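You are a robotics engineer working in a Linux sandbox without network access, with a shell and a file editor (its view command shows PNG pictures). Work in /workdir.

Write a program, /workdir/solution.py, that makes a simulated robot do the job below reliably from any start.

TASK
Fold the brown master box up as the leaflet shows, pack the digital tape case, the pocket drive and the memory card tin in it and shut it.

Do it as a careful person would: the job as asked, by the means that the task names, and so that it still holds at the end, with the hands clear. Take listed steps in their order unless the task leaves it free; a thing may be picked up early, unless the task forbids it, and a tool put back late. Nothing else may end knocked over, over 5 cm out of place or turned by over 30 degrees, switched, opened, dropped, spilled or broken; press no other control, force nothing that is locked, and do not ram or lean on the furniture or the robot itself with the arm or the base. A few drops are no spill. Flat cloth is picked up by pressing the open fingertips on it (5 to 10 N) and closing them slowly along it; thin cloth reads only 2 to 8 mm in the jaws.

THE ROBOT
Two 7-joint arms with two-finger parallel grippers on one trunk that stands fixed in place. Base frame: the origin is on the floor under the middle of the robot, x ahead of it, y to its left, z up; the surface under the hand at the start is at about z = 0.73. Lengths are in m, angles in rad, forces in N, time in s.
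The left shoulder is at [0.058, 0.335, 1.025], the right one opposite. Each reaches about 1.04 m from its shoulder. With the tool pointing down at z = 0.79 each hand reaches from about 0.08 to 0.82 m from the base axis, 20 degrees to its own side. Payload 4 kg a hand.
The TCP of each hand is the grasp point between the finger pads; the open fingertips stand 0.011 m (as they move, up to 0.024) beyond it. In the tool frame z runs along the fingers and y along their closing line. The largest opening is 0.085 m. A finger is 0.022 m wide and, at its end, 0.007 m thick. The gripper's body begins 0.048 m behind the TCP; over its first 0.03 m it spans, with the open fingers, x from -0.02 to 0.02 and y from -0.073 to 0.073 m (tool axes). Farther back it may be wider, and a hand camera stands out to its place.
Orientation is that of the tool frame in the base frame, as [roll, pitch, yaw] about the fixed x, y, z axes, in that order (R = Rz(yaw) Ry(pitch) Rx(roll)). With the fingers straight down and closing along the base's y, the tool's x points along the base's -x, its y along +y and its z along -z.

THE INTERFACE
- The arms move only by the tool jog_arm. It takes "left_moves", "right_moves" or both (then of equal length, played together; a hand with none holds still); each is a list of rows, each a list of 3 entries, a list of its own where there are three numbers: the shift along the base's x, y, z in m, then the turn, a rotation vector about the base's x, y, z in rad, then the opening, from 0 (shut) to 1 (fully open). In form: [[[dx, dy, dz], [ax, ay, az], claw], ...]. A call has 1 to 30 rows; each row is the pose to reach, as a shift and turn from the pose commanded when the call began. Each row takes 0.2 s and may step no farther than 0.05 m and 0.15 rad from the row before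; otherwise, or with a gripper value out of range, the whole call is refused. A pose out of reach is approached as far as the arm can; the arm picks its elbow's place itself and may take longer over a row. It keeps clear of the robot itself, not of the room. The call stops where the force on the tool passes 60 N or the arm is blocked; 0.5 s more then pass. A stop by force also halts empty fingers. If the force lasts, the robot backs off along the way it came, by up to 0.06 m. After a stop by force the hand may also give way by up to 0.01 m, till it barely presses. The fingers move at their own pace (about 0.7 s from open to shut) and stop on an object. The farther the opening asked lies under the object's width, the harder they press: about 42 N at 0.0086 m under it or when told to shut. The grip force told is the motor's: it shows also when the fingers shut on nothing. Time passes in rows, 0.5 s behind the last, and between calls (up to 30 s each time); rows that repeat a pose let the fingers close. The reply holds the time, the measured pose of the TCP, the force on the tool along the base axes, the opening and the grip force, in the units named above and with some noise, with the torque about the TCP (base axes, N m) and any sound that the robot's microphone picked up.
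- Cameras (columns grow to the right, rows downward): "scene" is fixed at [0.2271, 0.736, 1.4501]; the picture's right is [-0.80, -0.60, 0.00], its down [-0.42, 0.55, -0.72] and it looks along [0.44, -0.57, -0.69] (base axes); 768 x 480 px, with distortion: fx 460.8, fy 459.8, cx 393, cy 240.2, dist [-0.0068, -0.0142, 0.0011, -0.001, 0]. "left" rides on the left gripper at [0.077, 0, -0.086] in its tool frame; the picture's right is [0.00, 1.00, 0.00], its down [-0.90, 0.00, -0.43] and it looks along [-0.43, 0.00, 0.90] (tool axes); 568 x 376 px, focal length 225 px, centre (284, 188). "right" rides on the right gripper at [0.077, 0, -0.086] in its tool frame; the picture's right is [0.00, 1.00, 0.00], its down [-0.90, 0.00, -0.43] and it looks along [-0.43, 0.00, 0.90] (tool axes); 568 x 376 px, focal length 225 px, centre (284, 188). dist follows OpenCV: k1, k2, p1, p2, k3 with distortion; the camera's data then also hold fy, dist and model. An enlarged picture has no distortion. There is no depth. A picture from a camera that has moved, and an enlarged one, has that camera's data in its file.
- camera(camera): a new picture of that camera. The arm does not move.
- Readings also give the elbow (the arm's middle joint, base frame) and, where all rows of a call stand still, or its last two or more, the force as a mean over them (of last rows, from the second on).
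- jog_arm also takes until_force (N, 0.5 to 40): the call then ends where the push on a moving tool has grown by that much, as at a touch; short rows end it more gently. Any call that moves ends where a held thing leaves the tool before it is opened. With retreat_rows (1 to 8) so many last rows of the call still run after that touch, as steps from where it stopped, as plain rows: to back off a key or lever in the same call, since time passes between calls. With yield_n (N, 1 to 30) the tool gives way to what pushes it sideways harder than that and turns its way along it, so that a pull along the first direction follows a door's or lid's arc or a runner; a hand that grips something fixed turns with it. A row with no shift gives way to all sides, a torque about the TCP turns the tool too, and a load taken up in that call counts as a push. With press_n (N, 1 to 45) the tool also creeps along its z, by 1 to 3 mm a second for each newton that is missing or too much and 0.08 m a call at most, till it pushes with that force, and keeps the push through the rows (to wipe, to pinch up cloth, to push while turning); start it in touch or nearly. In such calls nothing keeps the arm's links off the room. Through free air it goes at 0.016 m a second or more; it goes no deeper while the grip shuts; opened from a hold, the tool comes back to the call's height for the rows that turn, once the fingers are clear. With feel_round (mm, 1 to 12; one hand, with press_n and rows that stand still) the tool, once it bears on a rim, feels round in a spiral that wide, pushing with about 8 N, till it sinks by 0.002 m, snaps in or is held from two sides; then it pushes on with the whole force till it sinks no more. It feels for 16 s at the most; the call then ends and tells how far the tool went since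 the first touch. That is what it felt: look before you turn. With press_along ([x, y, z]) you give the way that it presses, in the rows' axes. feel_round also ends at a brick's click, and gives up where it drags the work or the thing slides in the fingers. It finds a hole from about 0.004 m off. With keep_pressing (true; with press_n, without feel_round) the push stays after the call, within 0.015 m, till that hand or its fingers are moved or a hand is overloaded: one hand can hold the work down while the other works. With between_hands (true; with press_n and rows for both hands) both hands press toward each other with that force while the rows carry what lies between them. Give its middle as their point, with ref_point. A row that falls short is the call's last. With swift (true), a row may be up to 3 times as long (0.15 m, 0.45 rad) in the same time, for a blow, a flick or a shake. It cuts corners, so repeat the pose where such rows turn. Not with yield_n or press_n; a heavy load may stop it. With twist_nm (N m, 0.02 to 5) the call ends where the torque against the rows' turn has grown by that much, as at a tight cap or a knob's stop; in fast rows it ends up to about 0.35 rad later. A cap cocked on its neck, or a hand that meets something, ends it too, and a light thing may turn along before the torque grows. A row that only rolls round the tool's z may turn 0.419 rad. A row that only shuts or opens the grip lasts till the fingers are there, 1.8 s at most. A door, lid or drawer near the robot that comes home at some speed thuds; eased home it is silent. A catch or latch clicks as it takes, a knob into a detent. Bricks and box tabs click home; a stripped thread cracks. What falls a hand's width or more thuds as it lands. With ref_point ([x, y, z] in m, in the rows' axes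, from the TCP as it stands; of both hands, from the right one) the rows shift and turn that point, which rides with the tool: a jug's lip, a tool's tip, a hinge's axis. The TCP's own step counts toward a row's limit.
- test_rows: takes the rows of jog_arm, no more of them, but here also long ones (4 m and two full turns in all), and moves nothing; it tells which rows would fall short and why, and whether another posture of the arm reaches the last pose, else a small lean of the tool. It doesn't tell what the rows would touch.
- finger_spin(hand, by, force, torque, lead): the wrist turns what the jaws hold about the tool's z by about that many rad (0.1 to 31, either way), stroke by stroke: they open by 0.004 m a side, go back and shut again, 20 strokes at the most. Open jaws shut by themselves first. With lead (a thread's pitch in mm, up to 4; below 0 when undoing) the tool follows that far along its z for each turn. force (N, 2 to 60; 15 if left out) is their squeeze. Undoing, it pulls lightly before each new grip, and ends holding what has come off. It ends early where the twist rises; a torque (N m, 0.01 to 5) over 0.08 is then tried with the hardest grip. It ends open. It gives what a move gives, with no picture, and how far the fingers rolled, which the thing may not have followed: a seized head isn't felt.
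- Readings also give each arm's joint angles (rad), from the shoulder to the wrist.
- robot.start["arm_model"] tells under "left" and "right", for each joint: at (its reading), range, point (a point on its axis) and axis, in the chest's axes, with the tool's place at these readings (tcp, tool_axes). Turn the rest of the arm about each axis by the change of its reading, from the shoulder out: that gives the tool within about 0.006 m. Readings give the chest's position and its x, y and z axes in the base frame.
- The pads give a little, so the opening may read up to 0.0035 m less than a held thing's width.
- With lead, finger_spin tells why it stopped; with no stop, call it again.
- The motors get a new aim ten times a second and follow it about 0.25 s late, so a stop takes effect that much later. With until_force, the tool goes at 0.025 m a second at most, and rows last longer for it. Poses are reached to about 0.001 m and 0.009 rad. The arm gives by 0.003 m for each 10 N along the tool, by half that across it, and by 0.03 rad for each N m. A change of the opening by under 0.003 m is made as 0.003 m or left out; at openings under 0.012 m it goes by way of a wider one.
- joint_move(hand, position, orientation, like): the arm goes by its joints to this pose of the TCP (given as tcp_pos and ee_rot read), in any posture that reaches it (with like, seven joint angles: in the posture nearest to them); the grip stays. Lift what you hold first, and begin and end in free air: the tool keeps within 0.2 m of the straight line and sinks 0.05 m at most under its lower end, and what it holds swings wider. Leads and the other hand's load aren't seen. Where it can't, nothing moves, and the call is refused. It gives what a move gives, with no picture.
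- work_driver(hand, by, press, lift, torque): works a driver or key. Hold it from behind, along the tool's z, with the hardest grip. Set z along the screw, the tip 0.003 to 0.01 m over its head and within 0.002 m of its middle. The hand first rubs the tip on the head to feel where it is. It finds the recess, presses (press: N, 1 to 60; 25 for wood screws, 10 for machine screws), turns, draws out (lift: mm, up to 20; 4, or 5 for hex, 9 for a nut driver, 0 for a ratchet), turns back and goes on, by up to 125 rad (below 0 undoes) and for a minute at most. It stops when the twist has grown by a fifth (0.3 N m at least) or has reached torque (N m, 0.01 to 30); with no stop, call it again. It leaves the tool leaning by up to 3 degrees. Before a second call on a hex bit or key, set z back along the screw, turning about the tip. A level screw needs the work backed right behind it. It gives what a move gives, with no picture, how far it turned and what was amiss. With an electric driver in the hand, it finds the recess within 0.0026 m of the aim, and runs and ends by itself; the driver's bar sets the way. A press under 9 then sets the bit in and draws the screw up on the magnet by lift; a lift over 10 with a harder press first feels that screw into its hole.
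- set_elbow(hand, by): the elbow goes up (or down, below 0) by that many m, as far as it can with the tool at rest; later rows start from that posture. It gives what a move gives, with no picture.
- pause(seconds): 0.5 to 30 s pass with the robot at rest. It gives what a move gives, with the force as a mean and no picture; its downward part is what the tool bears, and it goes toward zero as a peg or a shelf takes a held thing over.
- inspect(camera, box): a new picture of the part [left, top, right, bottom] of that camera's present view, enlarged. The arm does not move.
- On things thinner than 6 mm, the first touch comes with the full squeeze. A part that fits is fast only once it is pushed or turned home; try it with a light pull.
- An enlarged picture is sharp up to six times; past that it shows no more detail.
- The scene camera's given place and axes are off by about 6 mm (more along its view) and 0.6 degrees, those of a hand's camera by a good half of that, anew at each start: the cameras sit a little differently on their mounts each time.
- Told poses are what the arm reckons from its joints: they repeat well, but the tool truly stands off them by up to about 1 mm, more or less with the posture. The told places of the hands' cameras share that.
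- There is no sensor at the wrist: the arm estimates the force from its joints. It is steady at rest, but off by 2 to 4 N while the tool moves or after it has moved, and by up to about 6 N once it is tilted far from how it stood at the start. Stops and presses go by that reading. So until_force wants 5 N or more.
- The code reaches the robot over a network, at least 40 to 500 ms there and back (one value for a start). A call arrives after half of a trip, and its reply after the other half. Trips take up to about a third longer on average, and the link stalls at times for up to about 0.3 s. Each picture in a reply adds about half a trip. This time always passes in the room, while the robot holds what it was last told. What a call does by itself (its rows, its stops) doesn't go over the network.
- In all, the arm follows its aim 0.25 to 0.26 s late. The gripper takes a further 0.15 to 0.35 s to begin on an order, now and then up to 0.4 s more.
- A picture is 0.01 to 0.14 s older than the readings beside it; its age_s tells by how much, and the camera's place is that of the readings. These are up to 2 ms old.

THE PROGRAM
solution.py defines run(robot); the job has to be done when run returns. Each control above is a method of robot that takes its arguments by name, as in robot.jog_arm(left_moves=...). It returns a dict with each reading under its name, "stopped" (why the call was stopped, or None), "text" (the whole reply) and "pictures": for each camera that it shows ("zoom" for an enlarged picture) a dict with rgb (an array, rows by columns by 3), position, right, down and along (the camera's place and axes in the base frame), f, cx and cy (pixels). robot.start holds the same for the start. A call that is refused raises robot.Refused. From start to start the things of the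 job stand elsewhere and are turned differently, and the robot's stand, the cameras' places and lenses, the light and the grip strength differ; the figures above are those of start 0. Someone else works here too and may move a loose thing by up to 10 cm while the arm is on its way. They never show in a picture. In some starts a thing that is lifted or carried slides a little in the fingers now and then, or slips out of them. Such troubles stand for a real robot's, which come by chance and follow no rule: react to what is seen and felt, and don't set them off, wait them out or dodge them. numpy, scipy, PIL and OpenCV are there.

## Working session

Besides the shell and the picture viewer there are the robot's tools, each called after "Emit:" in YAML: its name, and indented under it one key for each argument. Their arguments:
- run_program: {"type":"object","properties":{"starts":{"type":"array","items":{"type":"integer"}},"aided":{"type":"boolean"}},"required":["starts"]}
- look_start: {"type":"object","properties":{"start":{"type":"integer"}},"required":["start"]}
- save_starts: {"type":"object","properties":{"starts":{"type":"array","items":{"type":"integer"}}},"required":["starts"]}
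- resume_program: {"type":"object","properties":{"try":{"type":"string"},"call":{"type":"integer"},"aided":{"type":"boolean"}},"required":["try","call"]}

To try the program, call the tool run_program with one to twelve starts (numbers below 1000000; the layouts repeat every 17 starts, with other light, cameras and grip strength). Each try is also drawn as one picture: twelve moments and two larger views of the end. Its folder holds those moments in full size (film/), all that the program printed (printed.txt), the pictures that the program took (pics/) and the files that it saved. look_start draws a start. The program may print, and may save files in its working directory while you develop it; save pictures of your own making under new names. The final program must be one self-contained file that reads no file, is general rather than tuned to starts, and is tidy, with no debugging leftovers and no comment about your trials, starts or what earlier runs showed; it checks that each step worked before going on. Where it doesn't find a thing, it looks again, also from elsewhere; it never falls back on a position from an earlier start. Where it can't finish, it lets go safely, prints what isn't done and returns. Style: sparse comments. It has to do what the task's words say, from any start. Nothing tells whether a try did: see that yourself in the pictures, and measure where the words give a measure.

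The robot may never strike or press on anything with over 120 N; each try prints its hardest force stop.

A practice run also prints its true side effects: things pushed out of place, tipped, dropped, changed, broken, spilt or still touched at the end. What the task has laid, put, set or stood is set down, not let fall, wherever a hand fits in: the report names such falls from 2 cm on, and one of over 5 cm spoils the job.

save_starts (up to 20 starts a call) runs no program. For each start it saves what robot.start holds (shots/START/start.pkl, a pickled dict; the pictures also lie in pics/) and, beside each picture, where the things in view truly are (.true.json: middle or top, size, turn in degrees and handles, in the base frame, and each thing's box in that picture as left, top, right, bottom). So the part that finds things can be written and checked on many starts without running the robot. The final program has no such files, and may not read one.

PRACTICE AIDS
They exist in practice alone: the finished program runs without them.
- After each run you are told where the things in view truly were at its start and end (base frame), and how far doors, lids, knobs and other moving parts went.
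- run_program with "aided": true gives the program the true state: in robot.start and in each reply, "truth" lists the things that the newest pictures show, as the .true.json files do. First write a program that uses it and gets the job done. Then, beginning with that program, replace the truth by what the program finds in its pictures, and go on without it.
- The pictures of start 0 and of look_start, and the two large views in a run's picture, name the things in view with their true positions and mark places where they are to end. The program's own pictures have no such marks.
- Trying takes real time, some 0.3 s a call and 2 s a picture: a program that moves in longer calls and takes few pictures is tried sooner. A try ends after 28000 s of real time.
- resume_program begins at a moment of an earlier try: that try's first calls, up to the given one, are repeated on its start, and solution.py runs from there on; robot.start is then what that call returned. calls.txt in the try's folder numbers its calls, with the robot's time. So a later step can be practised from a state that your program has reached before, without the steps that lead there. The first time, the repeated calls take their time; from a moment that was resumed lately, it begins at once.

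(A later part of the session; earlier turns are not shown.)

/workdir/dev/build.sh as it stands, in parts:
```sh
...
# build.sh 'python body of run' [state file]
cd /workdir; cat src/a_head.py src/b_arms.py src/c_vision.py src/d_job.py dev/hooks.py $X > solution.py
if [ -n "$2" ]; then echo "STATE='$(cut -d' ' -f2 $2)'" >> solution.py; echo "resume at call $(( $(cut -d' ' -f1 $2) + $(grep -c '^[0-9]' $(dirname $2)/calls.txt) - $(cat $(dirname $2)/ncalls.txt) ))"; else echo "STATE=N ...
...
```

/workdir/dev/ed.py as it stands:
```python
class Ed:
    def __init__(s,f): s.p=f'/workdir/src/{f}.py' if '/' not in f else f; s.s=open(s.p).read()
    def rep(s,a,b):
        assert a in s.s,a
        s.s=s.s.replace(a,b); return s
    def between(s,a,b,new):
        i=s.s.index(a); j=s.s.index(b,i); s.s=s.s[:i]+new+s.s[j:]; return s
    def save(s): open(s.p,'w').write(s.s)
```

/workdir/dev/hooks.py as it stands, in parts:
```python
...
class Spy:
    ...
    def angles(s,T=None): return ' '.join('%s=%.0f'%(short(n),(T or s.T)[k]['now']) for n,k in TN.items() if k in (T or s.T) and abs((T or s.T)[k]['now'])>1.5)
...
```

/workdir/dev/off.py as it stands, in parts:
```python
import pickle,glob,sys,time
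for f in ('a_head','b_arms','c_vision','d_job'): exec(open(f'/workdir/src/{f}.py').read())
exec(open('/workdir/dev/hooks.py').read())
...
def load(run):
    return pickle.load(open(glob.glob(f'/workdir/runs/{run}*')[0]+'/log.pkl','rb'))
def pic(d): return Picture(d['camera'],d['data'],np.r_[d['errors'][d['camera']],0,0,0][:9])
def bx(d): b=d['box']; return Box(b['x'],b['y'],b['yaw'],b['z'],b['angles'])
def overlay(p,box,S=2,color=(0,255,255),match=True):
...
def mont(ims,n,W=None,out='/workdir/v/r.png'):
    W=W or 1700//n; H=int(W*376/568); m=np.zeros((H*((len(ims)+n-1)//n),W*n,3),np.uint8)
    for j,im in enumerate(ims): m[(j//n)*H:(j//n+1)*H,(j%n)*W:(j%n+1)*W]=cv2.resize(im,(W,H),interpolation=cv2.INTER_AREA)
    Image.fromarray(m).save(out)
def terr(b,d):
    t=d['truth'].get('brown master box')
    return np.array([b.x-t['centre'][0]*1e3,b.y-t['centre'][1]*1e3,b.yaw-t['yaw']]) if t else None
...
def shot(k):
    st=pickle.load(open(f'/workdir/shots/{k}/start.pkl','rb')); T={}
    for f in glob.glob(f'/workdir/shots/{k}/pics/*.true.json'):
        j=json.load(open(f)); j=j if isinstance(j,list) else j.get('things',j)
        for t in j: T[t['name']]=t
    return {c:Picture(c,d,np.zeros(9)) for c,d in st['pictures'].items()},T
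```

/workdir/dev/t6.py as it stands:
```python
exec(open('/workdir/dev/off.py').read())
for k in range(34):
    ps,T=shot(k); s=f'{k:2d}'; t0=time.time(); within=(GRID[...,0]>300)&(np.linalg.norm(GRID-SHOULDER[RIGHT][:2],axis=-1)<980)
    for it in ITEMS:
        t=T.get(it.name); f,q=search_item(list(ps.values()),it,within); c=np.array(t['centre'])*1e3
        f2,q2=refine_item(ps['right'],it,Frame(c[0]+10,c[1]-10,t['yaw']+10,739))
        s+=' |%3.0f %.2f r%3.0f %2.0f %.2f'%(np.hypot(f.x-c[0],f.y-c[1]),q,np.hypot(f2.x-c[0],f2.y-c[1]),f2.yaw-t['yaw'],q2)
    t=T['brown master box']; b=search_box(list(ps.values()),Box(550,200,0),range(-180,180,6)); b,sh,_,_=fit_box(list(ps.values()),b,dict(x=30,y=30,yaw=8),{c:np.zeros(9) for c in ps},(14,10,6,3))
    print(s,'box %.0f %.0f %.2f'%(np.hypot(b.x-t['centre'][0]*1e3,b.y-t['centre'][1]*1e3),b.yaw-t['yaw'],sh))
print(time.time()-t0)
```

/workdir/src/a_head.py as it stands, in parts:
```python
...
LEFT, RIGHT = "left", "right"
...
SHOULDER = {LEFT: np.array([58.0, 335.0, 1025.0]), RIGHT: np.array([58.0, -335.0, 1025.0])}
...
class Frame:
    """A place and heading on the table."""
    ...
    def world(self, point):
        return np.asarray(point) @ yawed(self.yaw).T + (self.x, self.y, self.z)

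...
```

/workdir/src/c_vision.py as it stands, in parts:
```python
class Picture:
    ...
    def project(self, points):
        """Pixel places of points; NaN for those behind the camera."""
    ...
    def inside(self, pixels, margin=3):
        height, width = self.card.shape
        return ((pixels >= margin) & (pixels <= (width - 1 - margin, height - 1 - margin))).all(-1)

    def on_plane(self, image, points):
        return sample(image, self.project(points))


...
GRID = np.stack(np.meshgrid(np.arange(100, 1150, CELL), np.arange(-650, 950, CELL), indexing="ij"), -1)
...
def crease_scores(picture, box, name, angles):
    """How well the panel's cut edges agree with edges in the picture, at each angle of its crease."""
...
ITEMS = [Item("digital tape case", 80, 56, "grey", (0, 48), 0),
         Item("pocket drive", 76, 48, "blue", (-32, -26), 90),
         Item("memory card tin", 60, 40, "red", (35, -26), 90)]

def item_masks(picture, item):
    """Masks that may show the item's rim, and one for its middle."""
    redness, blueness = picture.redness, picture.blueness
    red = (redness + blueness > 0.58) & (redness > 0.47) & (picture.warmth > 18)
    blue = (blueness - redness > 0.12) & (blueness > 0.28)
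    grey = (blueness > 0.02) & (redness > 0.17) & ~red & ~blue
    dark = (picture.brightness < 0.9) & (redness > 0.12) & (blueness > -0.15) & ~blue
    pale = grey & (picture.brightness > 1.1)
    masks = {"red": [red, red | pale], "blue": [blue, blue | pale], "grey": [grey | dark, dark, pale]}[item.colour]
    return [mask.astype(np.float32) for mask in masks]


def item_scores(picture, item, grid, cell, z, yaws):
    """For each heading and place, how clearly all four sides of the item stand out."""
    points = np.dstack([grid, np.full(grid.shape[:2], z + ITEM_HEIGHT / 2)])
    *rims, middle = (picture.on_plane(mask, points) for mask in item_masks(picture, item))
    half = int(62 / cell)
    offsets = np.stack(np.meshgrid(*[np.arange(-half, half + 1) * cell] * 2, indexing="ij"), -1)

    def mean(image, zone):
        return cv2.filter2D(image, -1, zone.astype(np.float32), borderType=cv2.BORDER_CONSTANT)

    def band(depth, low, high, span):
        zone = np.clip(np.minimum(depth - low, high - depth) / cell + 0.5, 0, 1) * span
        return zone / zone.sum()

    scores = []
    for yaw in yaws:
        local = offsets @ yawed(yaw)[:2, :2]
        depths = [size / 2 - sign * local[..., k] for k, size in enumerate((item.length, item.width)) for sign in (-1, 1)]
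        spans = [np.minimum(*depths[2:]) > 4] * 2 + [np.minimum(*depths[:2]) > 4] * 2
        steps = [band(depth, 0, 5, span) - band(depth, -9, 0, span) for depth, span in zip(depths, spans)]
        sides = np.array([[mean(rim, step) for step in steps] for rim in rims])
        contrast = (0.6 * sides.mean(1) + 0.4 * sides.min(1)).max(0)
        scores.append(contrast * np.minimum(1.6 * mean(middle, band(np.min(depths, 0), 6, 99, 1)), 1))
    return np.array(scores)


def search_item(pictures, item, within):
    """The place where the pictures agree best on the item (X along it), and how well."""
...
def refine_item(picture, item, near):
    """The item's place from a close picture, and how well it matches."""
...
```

Emit:
run_program:
  starts: [0,9,15,5]
  aided: true

```text
start 0: the program ran to its end; ended at 156 s after 101 calls; force stops 0; side effects: none; picture: runs/053_start0/film.png
truly, at the start (base frame, m): brown master box middle [0.611, 0.201, 0.731], turned 4.0 degrees; digital tape case middle [0.696, -0.064, 0.747], turned 86.0 degrees; brown master box inside top [0.611, 0.202, 0.733], turned 4.0 degrees; pocket drive middle [0.784, -0.07, 0.747], turned 86.0 degrees; memory card tin middle [0.872, -0.077, 0.747], turned 86.0 degrees; brown master box left side middle [0.489, 0.192, 0.731], turned to 0.0 degrees (shut 90.0, open 0.0); brown master box left back ear middle [0.481, 0.305, 0.731], turned to 0.0 degrees (shut 90.0, open 0.0); brown master box back wall middle [0.604, 0.314, 0.731], turned to -0.0 degrees (shut 90.0, open 0.0); brown master box left lid wing middle [0.484, 0.417, 0.731], turned to 0.0 degrees (shut 90.0, open 0.0); brown master box left front ear middle [0.496, 0.08, 0.731], turned to -0.0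 degrees (shut 90.0, open 0.0); brown master box lid middle [0.597, 0.422, 0.731], turned to 0.0 degrees (shut 90.0, open 0.0); brown master box front wall middle [0.619, 0.088, 0.731], turned to -0.0 degrees (shut 90.0, open 0.0); brown master box wall top middle [0.621, 0.058, 0.731], turned to -0.0 degrees (shut 90.0, open 0.0); brown master box right side middle [0.734, 0.209, 0.731], turned to 0.0 degrees (shut 90.0, open 0.0); brown master box right back ear middle [0.727, 0.321, 0.731], turned to 0.0 degrees (shut 90.0, open 0.0); brown master box inner wall middle [0.623, 0.029, 0.731], turned to -0.0 degrees (shut 90.0, open 0.0)
truly, at the end (base frame, m): brown master box middle [0.524, 0.2, 0.732], turned 1.0 degrees; digital tape case middle [0.696, -0.064, 0.747], turned 86.0 degrees; brown master box inside top [0.524, 0.202, 0.733], turned 1.0 degrees; pocket drive middle [0.784, -0.07, 0.747], turned 86.0 degrees; memory card tin middle [0.872, -0.077, 0.747], turned 86.0 degrees; brown master box inner wall middle [0.526, 0.028, 0.732], turned to 0.0 degrees (shut 90.0, open 0.0); brown master box wall top middle [0.526, 0.057, 0.732], turned to -0.0 degrees (shut 90.0, open 0.0); brown master box lid middle [0.52, 0.422, 0.731], turned to 0.0 degrees (shut 90.0, open 0.0); brown master box front wall middle [0.525, 0.087, 0.732], turned to 0.0 degrees (shut 90.0, open 0.0); brown master box right front ear middle [0.625, 0.089, 0.758], turned to -1.0 degrees (shut 90.0, open 0.0); brown master box lid flap middle [0.519, 0.525, 0.732], turned to 0.0 degrees (shut 90.0, open 0.0); brown master box right back ear middle [0.622, 0.314, 0.758], turned to -1.0 degrees (shut 90.0, open 0.0); brown master box right lid wing middle [0.633, 0.427, 0.732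], turned to 0.0 degrees (shut 90.0, open 0.0); brown master box left lid wing middle [0.408, 0.423, 0.732], turned to 0.0 degrees (shut 90.0, open 0.0); brown master box back wall middle [0.522, 0.314, 0.731], turned to -0.0 degrees (shut 90.0, open 0.0); brown master box left front ear middle [0.402, 0.086, 0.732], turned to 0.0 degrees (shut 90.0, open 0.0)
truly, parts that move: brown master box left side turns from 90 (shut) to 0 (open) degrees: 0 at the start, 0 to 0 on the way, 0 at the end; brown master box left back ear turns from 90 (shut) to 0 (open) degrees: 0 at the start, 0 to 0 on the way, 0 at the end; brown master box back wall turns from 90 (shut) to 0 (open) degrees: -0 at the start, -0 to -0 on the way, -0 at the end; brown master box left lid wing turns from 90 (shut) to 0 (open) degrees: 0 at the start, 0 to 0 on the way, 0 at the end; brown master box left front ear turns from 90 (shut) to 0 (open) degrees: -0 at the start, -0 to -0 on the way, 0 at the end; brown master box lid turns from 90 (shut) to 0 (open) degrees: 0 at the start, 0 to 0 on the way, 0 at the end; brown master box front wall turns from 90 (shut) to 0 (open) degrees: -0 at the start, -0 to -0 on the way, 0 at the end; brown master box wall top turns from 90 (shut) to 0 (open) degrees: -0 at the start, -0 to -0 on the way, -0 at the end
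  share 0.85 n 2564 wrong 0 [survey] c16 F2 612,203,3.8
 [lay_out] c34 F15 530,210,0.3
  RS 8/83.1Trouble: the box can't be made out
 ! 58 LEFT_TOOL Trouble: the box can't be made out
Trouble: the box can't be made out
Trouble: the box can't be made out
FAILED in raise_sides call 94 Failed("the box can't be made out")
[('lay_out', 773), ('look', 626)]
END RS=83

start 9: the program ran to its end; ended at 696 s after 378 calls; force stops 0; side effects: none; picture: runs/053_start9/film.png
truly, at the start (base frame, m): brown master box middle [0.639, 0.256, 0.731], turned 32.0 degrees; digital tape case middle [0.85, -0.024, 0.747], turned -74.0 degrees; brown master box inside top [0.639, 0.257, 0.733], turned 32.0 degrees; pocket drive middle [0.765, -0.048, 0.747], turned -74.0 degrees; memory card tin middle [0.68, -0.072, 0.747], turned -74.0 degrees; brown master box left back ear middle [0.476, 0.287, 0.731], turned to 0.0 degrees (shut 90.0, open 0.0); brown master box left side middle [0.535, 0.191, 0.731], turned to 0.0 degrees (shut 90.0, open 0.0); brown master box back wall middle [0.58, 0.352, 0.731], turned to -0.0 degrees (shut 90.0, open 0.0); brown master box left lid wing middle [0.426, 0.388, 0.731], turned to 0.0 degrees (shut 90.0, open 0.0); brown master box lid middle [0.524, 0.444, 0.731], turned to -0.0 degrees (shut 90.0, open 0.0); masters board middle [0.765, -0.048, 0.734], turned -74.0 degrees; brown master box left front ear middle [0.594, 0.096, 0.731], turned to -0.0 degrees (shut 90.0, open 0.0); yellow choir t-shirt middle [0.83, -0.254, 0.763], its own corners (two of the hem, then the upper outer ends) [[0.764, -0.257, 0.731], [0.82, -0.259, 0.731], [0.858, -0.353, 0.731], [0.772, -0.176, 0.736]], the middle of its top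 edge [0.912, -0.26, 0.732], 20% lying open; brown master box front wall middle [0.699, 0.159, 0.731], turned to -0.0 degrees (shut 90.0, open 0.0); brown master box right back ear middle [0.685, 0.416, 0.731], turned to 0.0 degrees (shut 90.0, open 0.0); brown master box wall top middle [0.714, 0.134, 0.731], turned to -0.0 degrees (shut 90.0, open 0.0)
truly, at the end (base frame, m): brown master box wall top middle [0.543, 0.028, 0.785], turned to 90.5 degrees (shut 90.0, open 0.0); brown master box front wall middle [0.543, 0.025, 0.758], turned to 89.5 degrees (shut 90.0, open 0.0); brown master box inner wall middle [0.543, 0.032, 0.758], turned to 88.7 degrees (shut 90.0, open 0.0); brown master box lid flap middle [0.543, 0.037, 0.761], turned to 86.8 degrees (shut 90.0, open 0.0); brown master box back wall middle [0.545, 0.2, 0.758], turned to 87.6 degrees (shut 90.0, open 0.0); brown master box lid middle [0.544, 0.119, 0.784], turned to 93.0 degrees (shut 90.0, open 0.0); brown master box right lid wing middle [0.636, 0.114, 0.763], turned to 91.3 degrees (shut 90.0, open 0.0); brown master box right side middle [0.641, 0.11, 0.758], turned to 89.5 degrees (shut 90.0, open 0.0); brown master box left lid wing middle [0.452, 0.117, 0.763], turned to 90.4 degrees (shut 90.0, open 0.0); masters board middle [0.765, -0.048, 0.734], turned -74.0 degrees; brown master box left side middle [0.447, 0.114, 0.758], turned to 89.5 degrees (shut 90.0, open 0.0); yellow choir t-shirt middle [0.83, -0.254, 0.763], its own corners (two of the hem, then the upper outer ends) [[0.764, -0.257, 0.731], [0.82, -0.259, 0.731], [0.858, -0.353, 0.731], [0.772, -0.176, 0.736]], the middle of its top edge [0.912, -0.26, 0.732], 20% lying open
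truly, parts that move: brown master box left back ear turns from 90 (shut) to 0 (open) degrees: 0 at the start, -21.9 to 143.4 on the way, 90 at the end; brown master box left side turns from 90 (shut) to 0 (open) degrees: 0 at the start, -0.3 to 144.2 on the way, 89.5 at the end; brown master box back wall turns from 90 (shut) to 0 (open) degrees: -0 at the start, -2 to 90.5 on the way, 87.6 at the end; brown master box left lid wing turns from 90 (shut) to 0 (open) degrees: 0 at the start, -0.1 to 154.3 on the way, 90.4 at the end; brown master box lid turns from 90 (shut) to 0 (open) degrees: -0 at the start, -1.1 to 93 on the way, 93 at the end; brown master box left front ear turns from 90 (shut) to 0 (open) degrees: -0 at the start, -22 to 141.5 on the way, 89.6 at the end; brown master box front wall turns from 90 (shut) to 0 (open) degrees: -0 at the start, -1.3 to 90.8 on the way, 89.5 at the end; brown master box right back ear turns from 90 (shut) to 0 (open) degrees: 0 at the start, -14.9 to 143.8 on the way, 89.5 at the end
  share 0.83 n 2474 wrong 0 [survey] c16 F3 640,257,31.5
 [lay_out] c37 F11 551,214,0.5
  RS 83/83.2 ! 61 LEFT_TOOL   LS 86/84.4 [raise_sid] c68 F14 
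  RFE 85/84.4  RBE 83/84.6  LBE 84/84.4  LFE 83/83.1 [turn_ears] c107 F4 
  IW 29/27.8 [lift_fron] c129 F13 
 ! 154  click, click [roll_fron] c158 F34 
 [raise_bac] c176 F7 
  RLW 94/92.0 ! 200 LEFT_TOOL   LLW 93/91.0  LF 49/51.2 [fold_lid_] c222 F15 
 [lower_tra] c236 F3 546,115,-1.1
 s0.68 s0.71 s0.69  digi q0.81  digi q0.80  digi q0.77  digi q0.52 [pack0] c283 F4 
  pock q0.81  pock q0.81  pock q0.72  pock q0.85 [pack1] c325 F4 
  memo q0.81  memo q0.79 [pack2] c341 F3 
  lid 88+89 [shut] c371 F14 545,112,-0.9
END FW=90 WT=90 IW=89 BW=88 L=93 LF=87 LS=90 LLW=90 LFE=90 LBE=90 RS=90 RLW=91 RFE=90 RBE=90

start 15: the program ran to its end; ended at 163 s after 106 calls; force stops 0; side effects: none; picture: runs/053_start15/film.png
truly, at the start (base frame, m): brown master box middle [0.566, 0.31, 0.731], turned 30.0 degrees; digital tape case middle [0.685, -0.071, 0.747], turned -106.0 degrees; brown master box inside top [0.565, 0.311, 0.733], turned 30.0 degrees; pocket drive middle [0.6, -0.047, 0.747], turned -106.0 degrees; memory card tin middle [0.515, -0.023, 0.747], turned -106.0 degrees; masters board middle [0.6, -0.047, 0.734], turned -106.0 degrees; brown master box back wall middle [0.51, 0.408, 0.731], turned to -0.0 degrees (shut 90.0, open 0.0); brown master box left side middle [0.459, 0.248, 0.731], turned to 0.0 degrees (shut 90.0, open 0.0); brown master box left back ear middle [0.403, 0.346, 0.731], turned to 0.0 degrees (shut 90.0, open 0.0); brown master box right side middle [0.673, 0.371, 0.731], turned to 0.0 degrees (shut 90.0, open 0.0); brown master box front wall middle [0.622, 0.211, 0.731], turned to -0.0 degrees (shut 90.0, open 0.0); brown master box right back ear middle [0.617, 0.468, 0.731], turned to 0.0 degrees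 (shut 90.0, open 0.0); brown master box left front ear middle [0.515, 0.151, 0.731], turned to -0.0 degrees (shut 90.0, open 0.0); brown master box wall top middle [0.637, 0.185, 0.731], turned to -0.0 degrees (shut 90.0, open 0.0); brown master box lid middle [0.456, 0.502, 0.731], turned to -0.0 degrees (shut 90.0, open 0.0); brown master box right front ear middle [0.728, 0.273, 0.731], turned to -0.0 degrees (shut 90.0, open 0.0)
truly, at the end (base frame, m): brown master box middle [0.533, 0.263, 0.732], turned 0.0 degrees; digital tape case middle [0.685, -0.071, 0.747], turned -106.0 degrees; brown master box inside top [0.533, 0.265, 0.733], turned 0.0 degrees; pocket drive middle [0.6, -0.047, 0.747], turned -106.0 degrees; memory card tin middle [0.515, -0.023, 0.747], turned -106.0 degrees; masters board middle [0.6, -0.047, 0.734], turned -106.0 degrees; brown master box right back ear middle [0.634, 0.375, 0.758], turned to -1.0 degrees (shut 90.0, open 0.0); brown master box left back ear middle [0.43, 0.376, 0.757], turned to -9.2 degrees (shut 90.0, open 0.0); brown master box lid middle [0.535, 0.484, 0.731], turned to 0.0 degrees (shut 90.0, open 0.0); brown master box back wall middle [0.534, 0.376, 0.732], turned to -0.0 degrees (shut 90.0, open 0.0); brown master box inner wall middle [0.532, 0.091, 0.732], turned to 0.0 degrees (shut 90.0, open 0.0); brown master box wall top middle [0.532, 0.12, 0.732], turned to -0.0 degrees (shut 90.0, open 0.0); brown master box left lid wing middle [0.422, 0.488, 0.732], turned to 0.0 degrees (shut 90.0, open 0.0); brown master box right lid wing middle [0.647, 0.487, 0.732], turned to 0.0 degrees (shut 90.0, open 0.0); brown master box right front ear middle [0.633, 0.15, 0.758], turned to -1.0 degrees (shut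 90.0, open 0.0); brown master box lid flap middle [0.535, 0.588, 0.731], turned to 0.0 degrees (shut 90.0, open 0.0)
truly, parts that move: brown master box back wall turns from 90 (shut) to 0 (open) degrees: -0 at the start, -0 to -0 on the way, -0 at the end; brown master box left side turns from 90 (shut) to 0 (open) degrees: 0 at the start, 0 to 144.6 on the way, 84.4 at the end; brown master box left back ear turns from 90 (shut) to 0 (open) degrees: 0 at the start, -23.2 to 0 on the way, -9.2 at the end; brown master box right side turns from 90 (shut) to 0 (open) degrees: 0 at the start, 0 to 141.4 on the way, 82.6 at the end; brown master box front wall turns from 90 (shut) to 0 (open) degrees: -0 at the start, -0 to 0.1 on the way, 0 at the end; brown master box right back ear turns from 90 (shut) to 0 (open) degrees: 0 at the start, -13.9 to 0 on the way, -1 at the end; brown master box left front ear turns from 90 (shut) to 0 (open) degrees: -0 at the start, -23.2 to -0 on the way, -9.3 at the end; brown master box wall top turns from 90 (shut) to 0 (open) degrees: -0 at the start, -0 to -0 on the way, -0 at the end
  share 0.87 n 2566 wrong 0 [survey] c17 F4 566,311,29.7
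 [lay_out] c38 F15 538,276,0.3
  RS 82/82.7  LS 2/84.5Trouble: the box can't be made out
 ! 73 LEFT_TOOL Trouble: the box can't be made out
Trouble: the box can't be made out
Trouble: the box can't be made out
FAILED in raise_sides call 99 Failed("the box can't be made out")
[('look', 626)]
END LS=84 LFE=-9 LBE=-9 RS=83

start 5: the program ran to its end; ended at 693 s after 329 calls; force stops 0; side effects: none; picture: runs/053_start5/film.png
truly, at the start (base frame, m): brown master box middle [0.593, 0.266, 0.731], turned 13.0 degrees; digital tape case middle [0.53, -0.238, 0.747], turned -169.0 degrees; brown master box inside top [0.593, 0.268, 0.733], turned 13.0 degrees; pocket drive middle [0.514, -0.152, 0.747], turned -169.0 degrees; memory card tin middle [0.498, -0.065, 0.747], turned -169.0 degrees; brown master box back wall middle [0.567, 0.376, 0.731], turned to -0.0 degrees (shut 90.0, open 0.0); brown master box lid middle [0.542, 0.482, 0.731], turned to 0.0 degrees (shut 90.0, open 0.0); brown master box right back ear middle [0.687, 0.404, 0.731], turned to 0.0 degrees (shut 90.0, open 0.0); brown master box left back ear middle [0.447, 0.347, 0.731], turned to 0.0 degrees (shut 90.0, open 0.0); brown master box right lid wing middle [0.651, 0.511, 0.731], turned to 0.0 degrees (shut 90.0, open 0.0); brown master box left lid wing middle [0.432, 0.459, 0.731], turned to 0.0 degrees (shut 90.0, open 0.0); brown master box right side middle [0.713, 0.295, 0.731], turned to 0.0 degrees (shut 90.0, open 0.0); brown master box left side middle [0.473, 0.238, 0.731], turned to 0.0 degrees (shut 90.0, open 0.0); brown master box lid flap middle [0.518, 0.582, 0.731], turned to 0.0 degrees (shut 90.0, open 0.0); masters board middle [0.514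, -0.152, 0.734], turned -169.0 degrees; brown master box front wall middle [0.619, 0.156, 0.731], turned to -0.0 degrees (shut 90.0, open 0.0)
truly, at the end (base frame, m): brown master box middle [0.5, 0.118, 0.731], turned -1.0 degrees; masters board middle [0.514, -0.152, 0.734], turned -169.0 degrees; brown master box wall top middle [0.499, 0.034, 0.785], turned to 88.3 degrees (shut 90.0, open 0.0); brown master box front wall middle [0.499, 0.031, 0.758], turned to 89.5 degrees (shut 90.0, open 0.0); brown master box lid flap middle [0.499, 0.043, 0.763], turned to 87.4 degrees (shut 90.0, open 0.0); brown master box inner wall middle [0.499, 0.038, 0.759], turned to 90.9 degrees (shut 90.0, open 0.0); brown master box back wall middle [0.501, 0.205, 0.758], turned to 87.6 degrees (shut 90.0, open 0.0); brown master box lid middle [0.5, 0.125, 0.785], turned to 92.3 degrees (shut 90.0, open 0.0); brown master box right lid wing middle [0.591, 0.12, 0.764], turned to 91.7 degrees (shut 90.0, open 0.0); brown master box left lid wing middle [0.408, 0.123, 0.764], turned to 90.4 degrees (shut 90.0, open 0.0); brown master box right side middle [0.597, 0.116, 0.758], turned to 89.3 degrees (shut 90.0, open 0.0); brown master box left side middle [0.403, 0.119, 0.758], turned to 89.3 degrees (shut 90.0, open 0.0); yellow choir t-shirt middle [0.78, -0.304, 0.763], its own corners (two of the hem, then the upper outer ends) [[0.714, -0.307, 0.731], [0.77, -0.309, 0.731], [0.808, -0.403, 0.731], [0.722, -0.226, 0.736]], the middle of its top edge [0.862, -0.31, 0.732], 20% lying open
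truly, parts that move: brown master box back wall turns from 90 (shut) to 0 (open) degrees: -0 at the start, -1.9 to 90.5 on the way, 87.6 at the end; brown master box lid turns from 90 (shut) to 0 (open) degrees: 0 at the start, -1.1 to 92.3 on the way, 92.3 at the end; brown master box right back ear turns from 90 (shut) to 0 (open) degrees: 0 at the start, -18 to 142.8 on the way, 89.4 at the end; brown master box left back ear turns from 90 (shut) to 0 (open) degrees: 0 at the start, -21.5 to 142.7 on the way, 90 at the end; brown master box right lid wing turns from 90 (shut) to 0 (open) degrees: 0 at the start, 0 to 156.2 on the way, 91.7 at the end; brown master box left lid wing turns from 90 (shut) to 0 (open) degrees: 0 at the start, 0 to 153.8 on the way, 90.4 at the end; brown master box right side turns from 90 (shut) to 0 (open) degrees: 0 at the start, 0 to 142.8 on the way, 89.3 at the end; brown master box left side turns from 90 (shut) to 0 (open) degrees: 0 at the start, 0 to 144 on the way, 89.3 at the end
  share 0.87 n 2728 wrong 0 [survey] c17 F2 593,267,13.3
 [lay_out] c38 F13 503,229,0.8
  RS 84/83.8 ! 62 LEFT_TOOL   LS 84/84.4 [raise_sid] c69 F14 
  RFE 84/84.5  RBE 83/84.1  LBE 84/83.9  LFE 84/84.3 [turn_ears] c108 F3 
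  IW 24/23.9 [lift_fron] c130 F13 
 ! 154  click, click [roll_fron] c159 F38 
 [raise_bac] c177 F8 
  RLW 95/92.4 ! 201 LEFT_TOOL   LLW 92/90.9  LF 51/53.2 [fold_lid_] c223 F19 
 [lower_tra] c237 F6 501,122,-0.1
 s0.65 s0.68 s0.73  digi q0.79  digi q0.87 [pack0] c260 F9 
  pock q0.82  pock q0.84 [pack1] c276 F6 
  memo q0.79  memo q0.81 [pack2] c292 F3 
  lid 89+89 [shut] c322 F17 500,118,-0.8
END FW=90 WT=88 IW=91 BW=88 L=92 LF=87 LS=89 LLW=90 LFE=90 LBE=90 RS=89 RLW=92 RFE=90 RBE=89
```

```bash
cd /workdir; python - <<'E'
exec(open('/workdir/dev/off.py').read())
ims=[]
for run in ('053_start0','053_start15','053_start9','053_start5'):
    for d in load(run):
        if d['tag']=='raise_sides' and d['camera']!='scene' and (d['call']<52 or run!='053_start0') and d['call']<70:
            t=d['truth'].get('brown master box'); b=bx(d)
            print(run,d['call'],d['fn'][0],terr(b,d),end='; ')
            if 'measure' in d and run in('053_start0','053_start15'):
                p=pic(d); n=d['measure']; a=np.arange(-5,109.); sc=crease_scores(p,b,n,a); print(np.round(sc[::5]*100).astype(int),end=''); b.angles[n]=83; ims.append(overlay(p,b,match=False))
    print()
mont(ims,3,W=560)
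E
```

```text
053_start0 38 look [0.7 1.8 0.3]; 053_start0 42 look [-0.1  2.3  0.2]; 
053_start15 41 look [0.3 0.6 0.3]; 053_start15 45 look [0.4 1.  0.2]; 053_start15 55 measure [1.3 0.5 0.2]; [ 5  5 38 39  9  7  7  7  6  7  7  8  8  8 13 17 15 45 22 14 13 11 13]053_start15 57 look [1.  0.4 0.2]; 053_start15 67 measure [-1.6  0.3  0.2]; [ 8 54 35  9  7  8  9  9  9  7  8  7 10 14 18 16 13 17 47 39 14 11 13]053_start15 69 look [-0.6  0.8  0.1]; 
053_start9 41 look [0.6 1.  0.5]; 053_start9 45 look [0.9 0.5 0.4]; 053_start9 55 measure [ 1.7  0.5 -0.9]; 053_start9 57 look [ 0.3  1.4 -0.4]; 053_start9 65 measure [-2.6 -0.1  0.5]; 
053_start5 42 look [-0.1  1.4 -0.2]; 053_start5 46 look [-0.6  1.2 -0.4]; 053_start5 56 measure [ 0.7  0.1 -0.5]; 053_start5 58 look [-0.4  0.6  0. ]; 053_start5 66 measure [-5.1  0.3  0.9]; 
```

View /workdir/v/r.png

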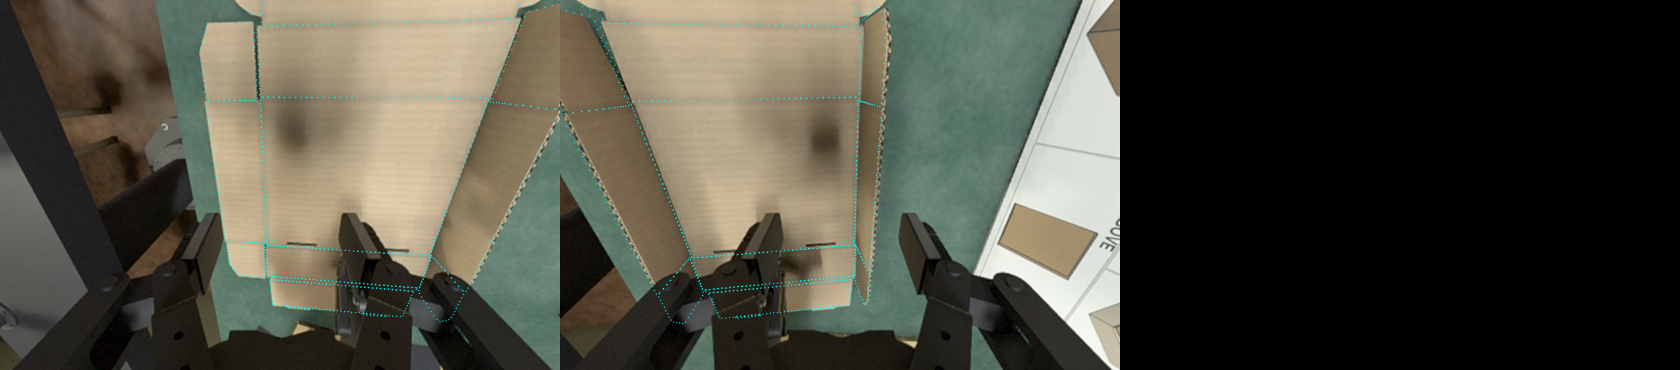

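```bash
cd /workdir; rm v/r.png; python - <<'E'
exec(open('/workdir/dev/off.py').read())
ims=[]
L=[d for d in load('053_start9') if d['fn'][0]=='find']
for d in (L[2],L[3]):
    p=pic(d); m=item_masks(p,ITEMS[0]); print(d['call'],d['truth'].get(ITEMS[0].name))
    ims+= [np.asarray(d['data']['rgb']), (np.dstack([m[0],m[1],m[2]])*255).astype(np.uint8)]
mont(ims,2,W=568)
E
```

```text
269 {'name': 'digital tape case', 'centre': [0.648, -0.224, 0.738], 'size': [0.08, 0.056, 0.016], 'yaw': -74.0, 'tilt': 0, 'foot_top_z': [0.73, 0.746]}
282 {'name': 'digital tape case', 'centre': [0.545, 0.165, 0.741], 'size': [0.08, 0.056, 0.016], 'yaw': -1.0, 'tilt': 0, 'foot_top_z': [0.733, 0.749]}
```

View /workdir/v/r.png

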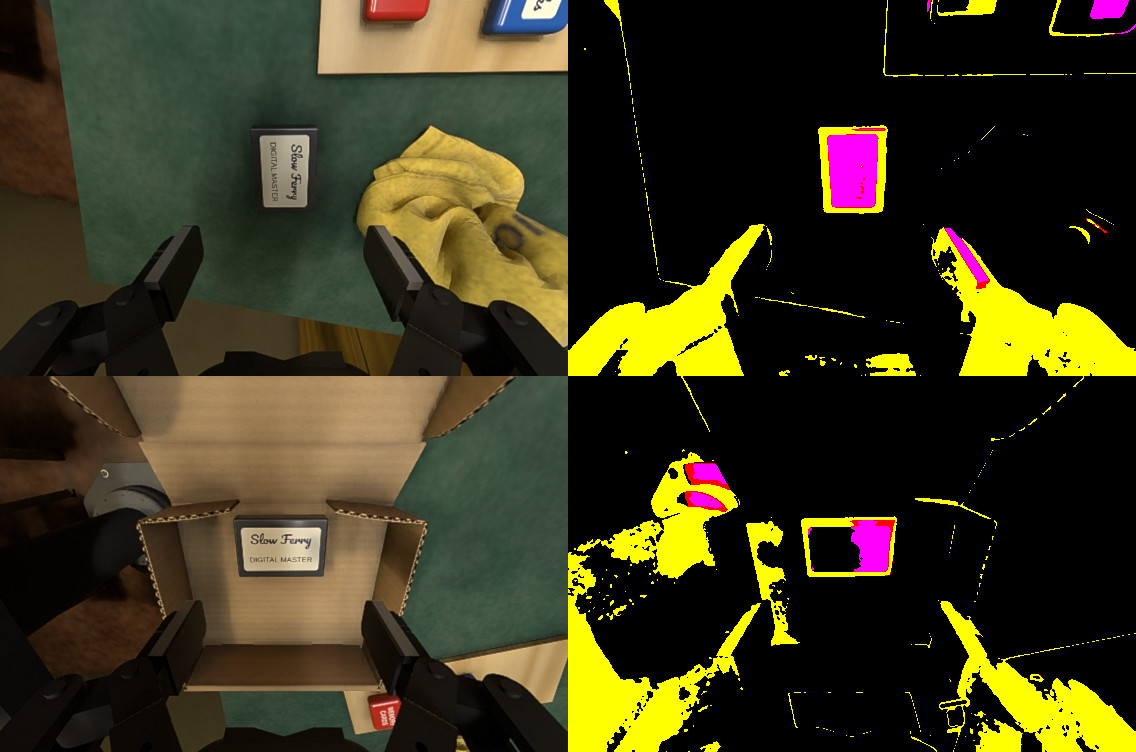

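```bash
cd /workdir; cat > dev/t14.py <<'E'
exec(open('/workdir/dev/off.py').read())
import matplotlib
E
python - <<'E'
exec(open('/workdir/dev/off.py').read())
S={'label':[],'board':[],'card':[]}
def add(p,T,box=None):
    def vals(f,pts):
        P=f.world(np.array([(*q,0) for q in pts],float)); px=p.project(P); ok=p.inside(px)
        if ok.all(): return np.median(p.on_plane(p.redness,P)),np.median(p.on_plane(p.blueness,P)),np.median(p.on_plane(p.brightness,P))
    t=T.get('digital tape case')
    if t:
        f=Frame(t['centre'][0]*1e3,t['centre'][1]*1e3,t['yaw'],t['centre'][2]*1e3+8)
        for x in (-18,18):
            v=vals(f,[(x+dx,dy) for dx in(-4,0,4) for dy in (-8,-3,3,8)])
            if v and v[2]>1.1: S['label'].append(v)
        if box is not None and t['centre'][2]<0.744 and t['centre'][2]>0.739:
            f.z=733
            for x in (-55,55):
                v=vals(f,[(x+dx,dy) for dx in(-2,0,2) for dy in (-8,-3,3,8)])
                if v and v[0]>0.3: S['card'].append(v)
    t=T.get('masters board')
    if t:
        f=Frame(t['centre'][0]*1e3,t['centre'][1]*1e3,t['yaw'],739)
        for c in ((-50,-40),(50,40),(-50,40),(50,-40)):
            v=vals(f,[(c[0]+dx,c[1]+dy) for dx in(-2,0,2) for dy in (-8,-3,3,8)])
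            if v and v[2]>1.1 and v[0]>.3: S['board'].append(v)
for k in range(34):
    ps,T=shot(k); add(ps['right'],T)
for run in ('053_start9','053_start5','047_start2','045_start0'):
    for d in load(run):
        if d['camera']=='right' and d['tag'][:4]=='pack': add(pic(d),d['truth'],1)
for k,v in S.items():
    v=np.array(v); print(k,len(v))
    for n,x in (('red',v[:,0]),('blue',v[:,1]),('b-r',v[:,1]-v[:,0]),('b-r/2',v[:,1]-v[:,0]/2),('bright',v[:,2])): print('   ',n,np.round(np.percentile(x,(0,3,25,50,75,97,100)),2).tolist())
E
```

```text
label 181
    red [0.23, 0.28, 0.32, 0.34, 0.36, 0.38, 0.39]
    blue [-0.06, 0.03, 0.11, 0.13, 0.15, 0.24, 0.3]
    b-r [-0.45, -0.34, -0.24, -0.21, -0.18, -0.06, 0.01]
    b-r/2 [-0.26, -0.15, -0.07, -0.04, -0.02, 0.11, 0.15]
    bright [1.27, 1.55, 2.76, 2.91, 3.08, 3.46, 3.78]
board 324
    red [0.35, 0.43, 0.46, 0.47, 0.49, 0.53, 0.55]
    blue [-0.34, -0.2, -0.15, -0.12, -0.08, -0.03, -0.0]
    b-r [-0.89, -0.72, -0.64, -0.59, -0.54, -0.48, -0.41]
    b-r/2 [-0.62, -0.45, -0.39, -0.35, -0.31, -0.26, -0.21]
    bright [1.2, 1.63, 2.18, 2.31, 2.44, 2.76, 2.92]
card 80
    red [0.35, 0.47, 0.49, 0.5, 0.51, 0.53, 0.54]
    blue [-0.18, -0.16, -0.12, -0.09, -0.07, -0.04, 0.05]
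    b-r [-0.69, -0.66, -0.63, -0.58, -0.56, -0.53, -0.29]
    b-r/2 [-0.43, -0.41, -0.37, -0.33, -0.32, -0.28, -0.12]
    bright [0.06, 1.06, 1.36, 1.63, 1.87, 2.05, 2.06]
```

```bash
cd /workdir; rm dev/t14.py; cat > dev/t15.py <<'E'
exec(open('/workdir/dev/off.py').read())
R={it.colour:[] for it in ITEMS}
for run in sys.argv[1:]:
    for d in load(run):
        if d['fn'][0]=='find':
            it=ITEMS[int(d['tag'][-1])]; t=d['truth'].get(it.name)
            if t:
                c=np.array(t['centre'])*1e3; f,q=refine_item(pic(d),it,Frame(c[0]+8,c[1]-8,t['yaw']+7,735)); R[it.colour].append('%.2f/%.0f'%(q,np.hypot(f.x-c[0],f.y-c[1])))
for k,v in R.items(): print(k,*v)
E
python - <<'E'
exec(open('dev/ed.py').read())
Ed('c_vision').rep("grey = (blueness > 0.02) & (redness > 0.17)","grey = (blueness - redness > -0.41) & (redness > 0.17)").save()
E
python dev/t15.py 053_start9 053_start5 047_start2; python dev/t6.py | cut -c1-75 | awk 'NR%2==1'
```

```text
grey 0.80/1 0.80/0 0.87/1 0.91/1 0.79/3 0.91/1 0.81/2 0.86/1
blue 0.81/4 0.81/5 0.82/1 0.85/1 0.82/2 0.88/0 0.88/2 0.87/1
red 0.81/2 0.83/1 0.79/2 0.84/1 0.77/1 0.84/1 0.82/2 0.81/2 0.82/1 0.84/1 0.83/1 0.82/1 0.83/1 0.81/1 0.84/1 0.84/1
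 0 |  8 0.53 r 11  0 0.81 | 12 0.45 r 14 -1 0.61 |  8 0.32 r 17 21 0.40 box
 2 |  9 0.54 r  2  0 0.70 |  3 0.64 r  3  0 0.84 |  4 0.58 r  1 -1 0.69 box
 4 |  6 0.65 r  4 -1 0.84 |  6 0.63 r  5 -1 0.67 |  8 0.50 r  5 -3 0.63 box
 6 |  5 0.65 r  3  0 0.76 |  4 0.70 r  3  2 0.88 |  8 0.63 r  5  0 0.67 box
 8 |  1 0.42 r  6  0 0.58 |  6 0.46 r  6  0 0.71 |  4 0.59 r  5  2 0.81 box
10 | 11 0.38 r  0 -1 0.80 |  0 0.60 r  1  0 0.88 |  2 0.55 r  3 -1 0.73 box
12 |  1 0.37 r  1 -14 0.40 |  2 0.59 r  2  0 0.78 |  4 0.58 r  0 -1 0.84 bo
14 |  4 0.59 r  3 -1 0.82 |  5 0.67 r  3 -1 0.84 |  5 0.57 r  4 -1 0.65 box
16 | 10 0.51 r  8  0 0.88 |  8 0.59 r  9  0 0.85 |  9 0.50 r 10  0 0.64 box
18 |  2 0.59 r  4  0 0.76 |  2 0.51 r  2 -1 0.81 |  2 0.61 r  1 -2 0.83 box
20 |  3 0.49 r  6 -2 0.37 |  7 0.65 r  4 -1 0.86 |  4 0.62 r  4  2 0.78 box
22 |  6 0.37 r  4 -1 0.75 |  6 0.48 r  4  0 0.79 |  5 0.54 r  4  0 0.84 box
24 | 10 0.66 r  5 -1 0.84 | 10 0.62 r  5 -1 0.86 | 11 0.44 r  6  0 0.63 box
26 | 14 0.38 r  9  2 0.56 |  7 0.52 r  7 -1 0.71 |  8 0.55 r  7 -1 0.77 box
28 | 16 0.38 r  5 10 0.43 |  7 0.57 r  4 -1 0.84 |  5 0.62 r  4  0 0.81 box
30 |  2 0.28 r 11 10 0.40 |  7 0.55 r  4 -1 0.81 |  4 0.53 r  3 -1 0.71 box
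32 |  7 0.47 r  5  0 0.66 |  7 0.55 r  5  0 0.76 |  7 0.61 r  6  0 0.89 box
6.079081773757935
```

```bash
cd /workdir; python - <<'E'
exec(open('/workdir/dev/off.py').read())
src=open('src/c_vision.py').read(); fn=src[src.index('def item_masks'):src.index('def item_scores')]
it=ITEMS[0]; S={k:shot(k) for k in range(34)}; ims=[]
for new in ("(blueness > 0.02)","(blueness - redness > -0.41)","(blueness - redness > -0.35)"):
    exec(fn.replace("(blueness - redness > -0.41)",new)); out=[]
    for k,(ps,T) in S.items():
        t=T[it.name]; c=np.array(t['centre'])*1e3
        f2,q2=refine_item(ps['right'],it,Frame(c[0]+10,c[1]-10,t['yaw']+10,739)); out.append(int(q2*100))
    print(new,*out)
exec(fn)
for k in (12,20,28,30):
    ps,T=S[k]; p=ps['right']; t=T[it.name]; f=Frame(t['centre'][0]*1e3,t['centre'][1]*1e3,t['yaw'],747)
    g=np.stack(np.meshgrid(np.arange(-75,75,.7),np.arange(-75,75,.7),indexing='ij'),-1); P=f.world(np.dstack([g,0*g[...,0]]))
    ims.append(np.vstack([p.on_plane(np.asarray(p.data['rgb']),P),(255*p.on_plane(np.dstack(item_masks(p,it)),P)).astype(np.uint8)]))
Image.fromarray(np.hstack(ims)).save('v/r.png')
E
```

```text
(blueness > 0.02) 83 79 65 65 84 74 76 79 51 53 85 50 56 39 85 71 87 29 71 78 60 88 66 84 86 80 47 83 70 26 71 85 63 76
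(blueness - redness > -0.41) 81 76 69 56 83 79 76 84 58 57 80 44 39 39 82 39 88 29 75 69 37 87 75 80 83 60 55 85 42 27 40 78 66 79
(blueness - redness > -0.35) 83 81 81 84 82 69 88 73 45 52 88 41 49 39 87 69 80 29 58 85 79 84 63 89 87 77 45 72 60 28 64 78 56 67
```

View /workdir/v/r.png

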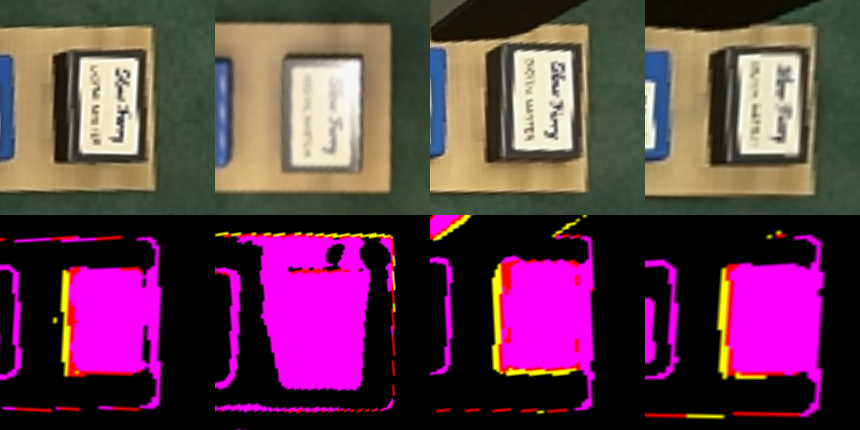

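```bash
cd /workdir; python - <<'E'
exec(open('dev/ed.py').read())
e=Ed('c_vision')
e.between("    grey = (blueness - redness","    return [mask.astype",'''    greys = [(blueness - redness > limit) & (redness > 0.17) & ~red & ~blue for limit in (-0.2, -0.32, -0.45)]
    dark = (picture.brightness < 0.9) & (redness > 0.12) & (blueness > -0.15) & ~blue
    pale = greys[2] & (picture.brightness > 1.1)
    masks = {"red": [red, red | pale], "blue": [blue, blue | pale],
             "grey": [greys[0] | dark, greys[1] | dark, dark, pale]}[item.colour]
''').save()
E
python dev/t15.py 053_start9 053_start5 047_start2 | head -1; python - <<'E'
exec(open('/workdir/dev/off.py').read())
it=ITEMS[0]; out=[]; o2=[]; within=(GRID[...,0]>300)&(np.linalg.norm(GRID-SHOULDER[RIGHT][:2],axis=-1)<980)
for k in range(34):
    ps,T=shot(k); t=T[it.name]; c=np.array(t['centre'])*1e3
    f2,q2=refine_item(ps['right'],it,Frame(c[0]+10,c[1]-10,t['yaw']+10,739)); out.append(int(q2*100))
    f,q=search_item(list(ps.values()),it,within); o2.append('%d/%d'%(q*100,np.hypot(f.x-c[0],f.y-c[1])))
print(*out); print(*o2)
E
```

```text
grey 0.82/2 0.83/1 0.87/1 0.85/1 0.81/3 0.90/1 0.70/4 0.86/1
83 77 85 87 79 61 90 66 41 49 81 57 47 39 83 74 73 30 50 88 84 81 52 88 83 74 42 67 75 31 71 70 49 59
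55/8 62/2 57/8 64/2 62/5 35/4 61/5 56/2 35/1 34/15 37/11 28/7 58/1 37/1 63/4 58/3 56/6 48/2 54/7 67/3 65/2 68/5 28/6 34/4 62/15 53/5 37/11 40/1 63/3 42/7 49/2 63/10 44/7 47/6
```

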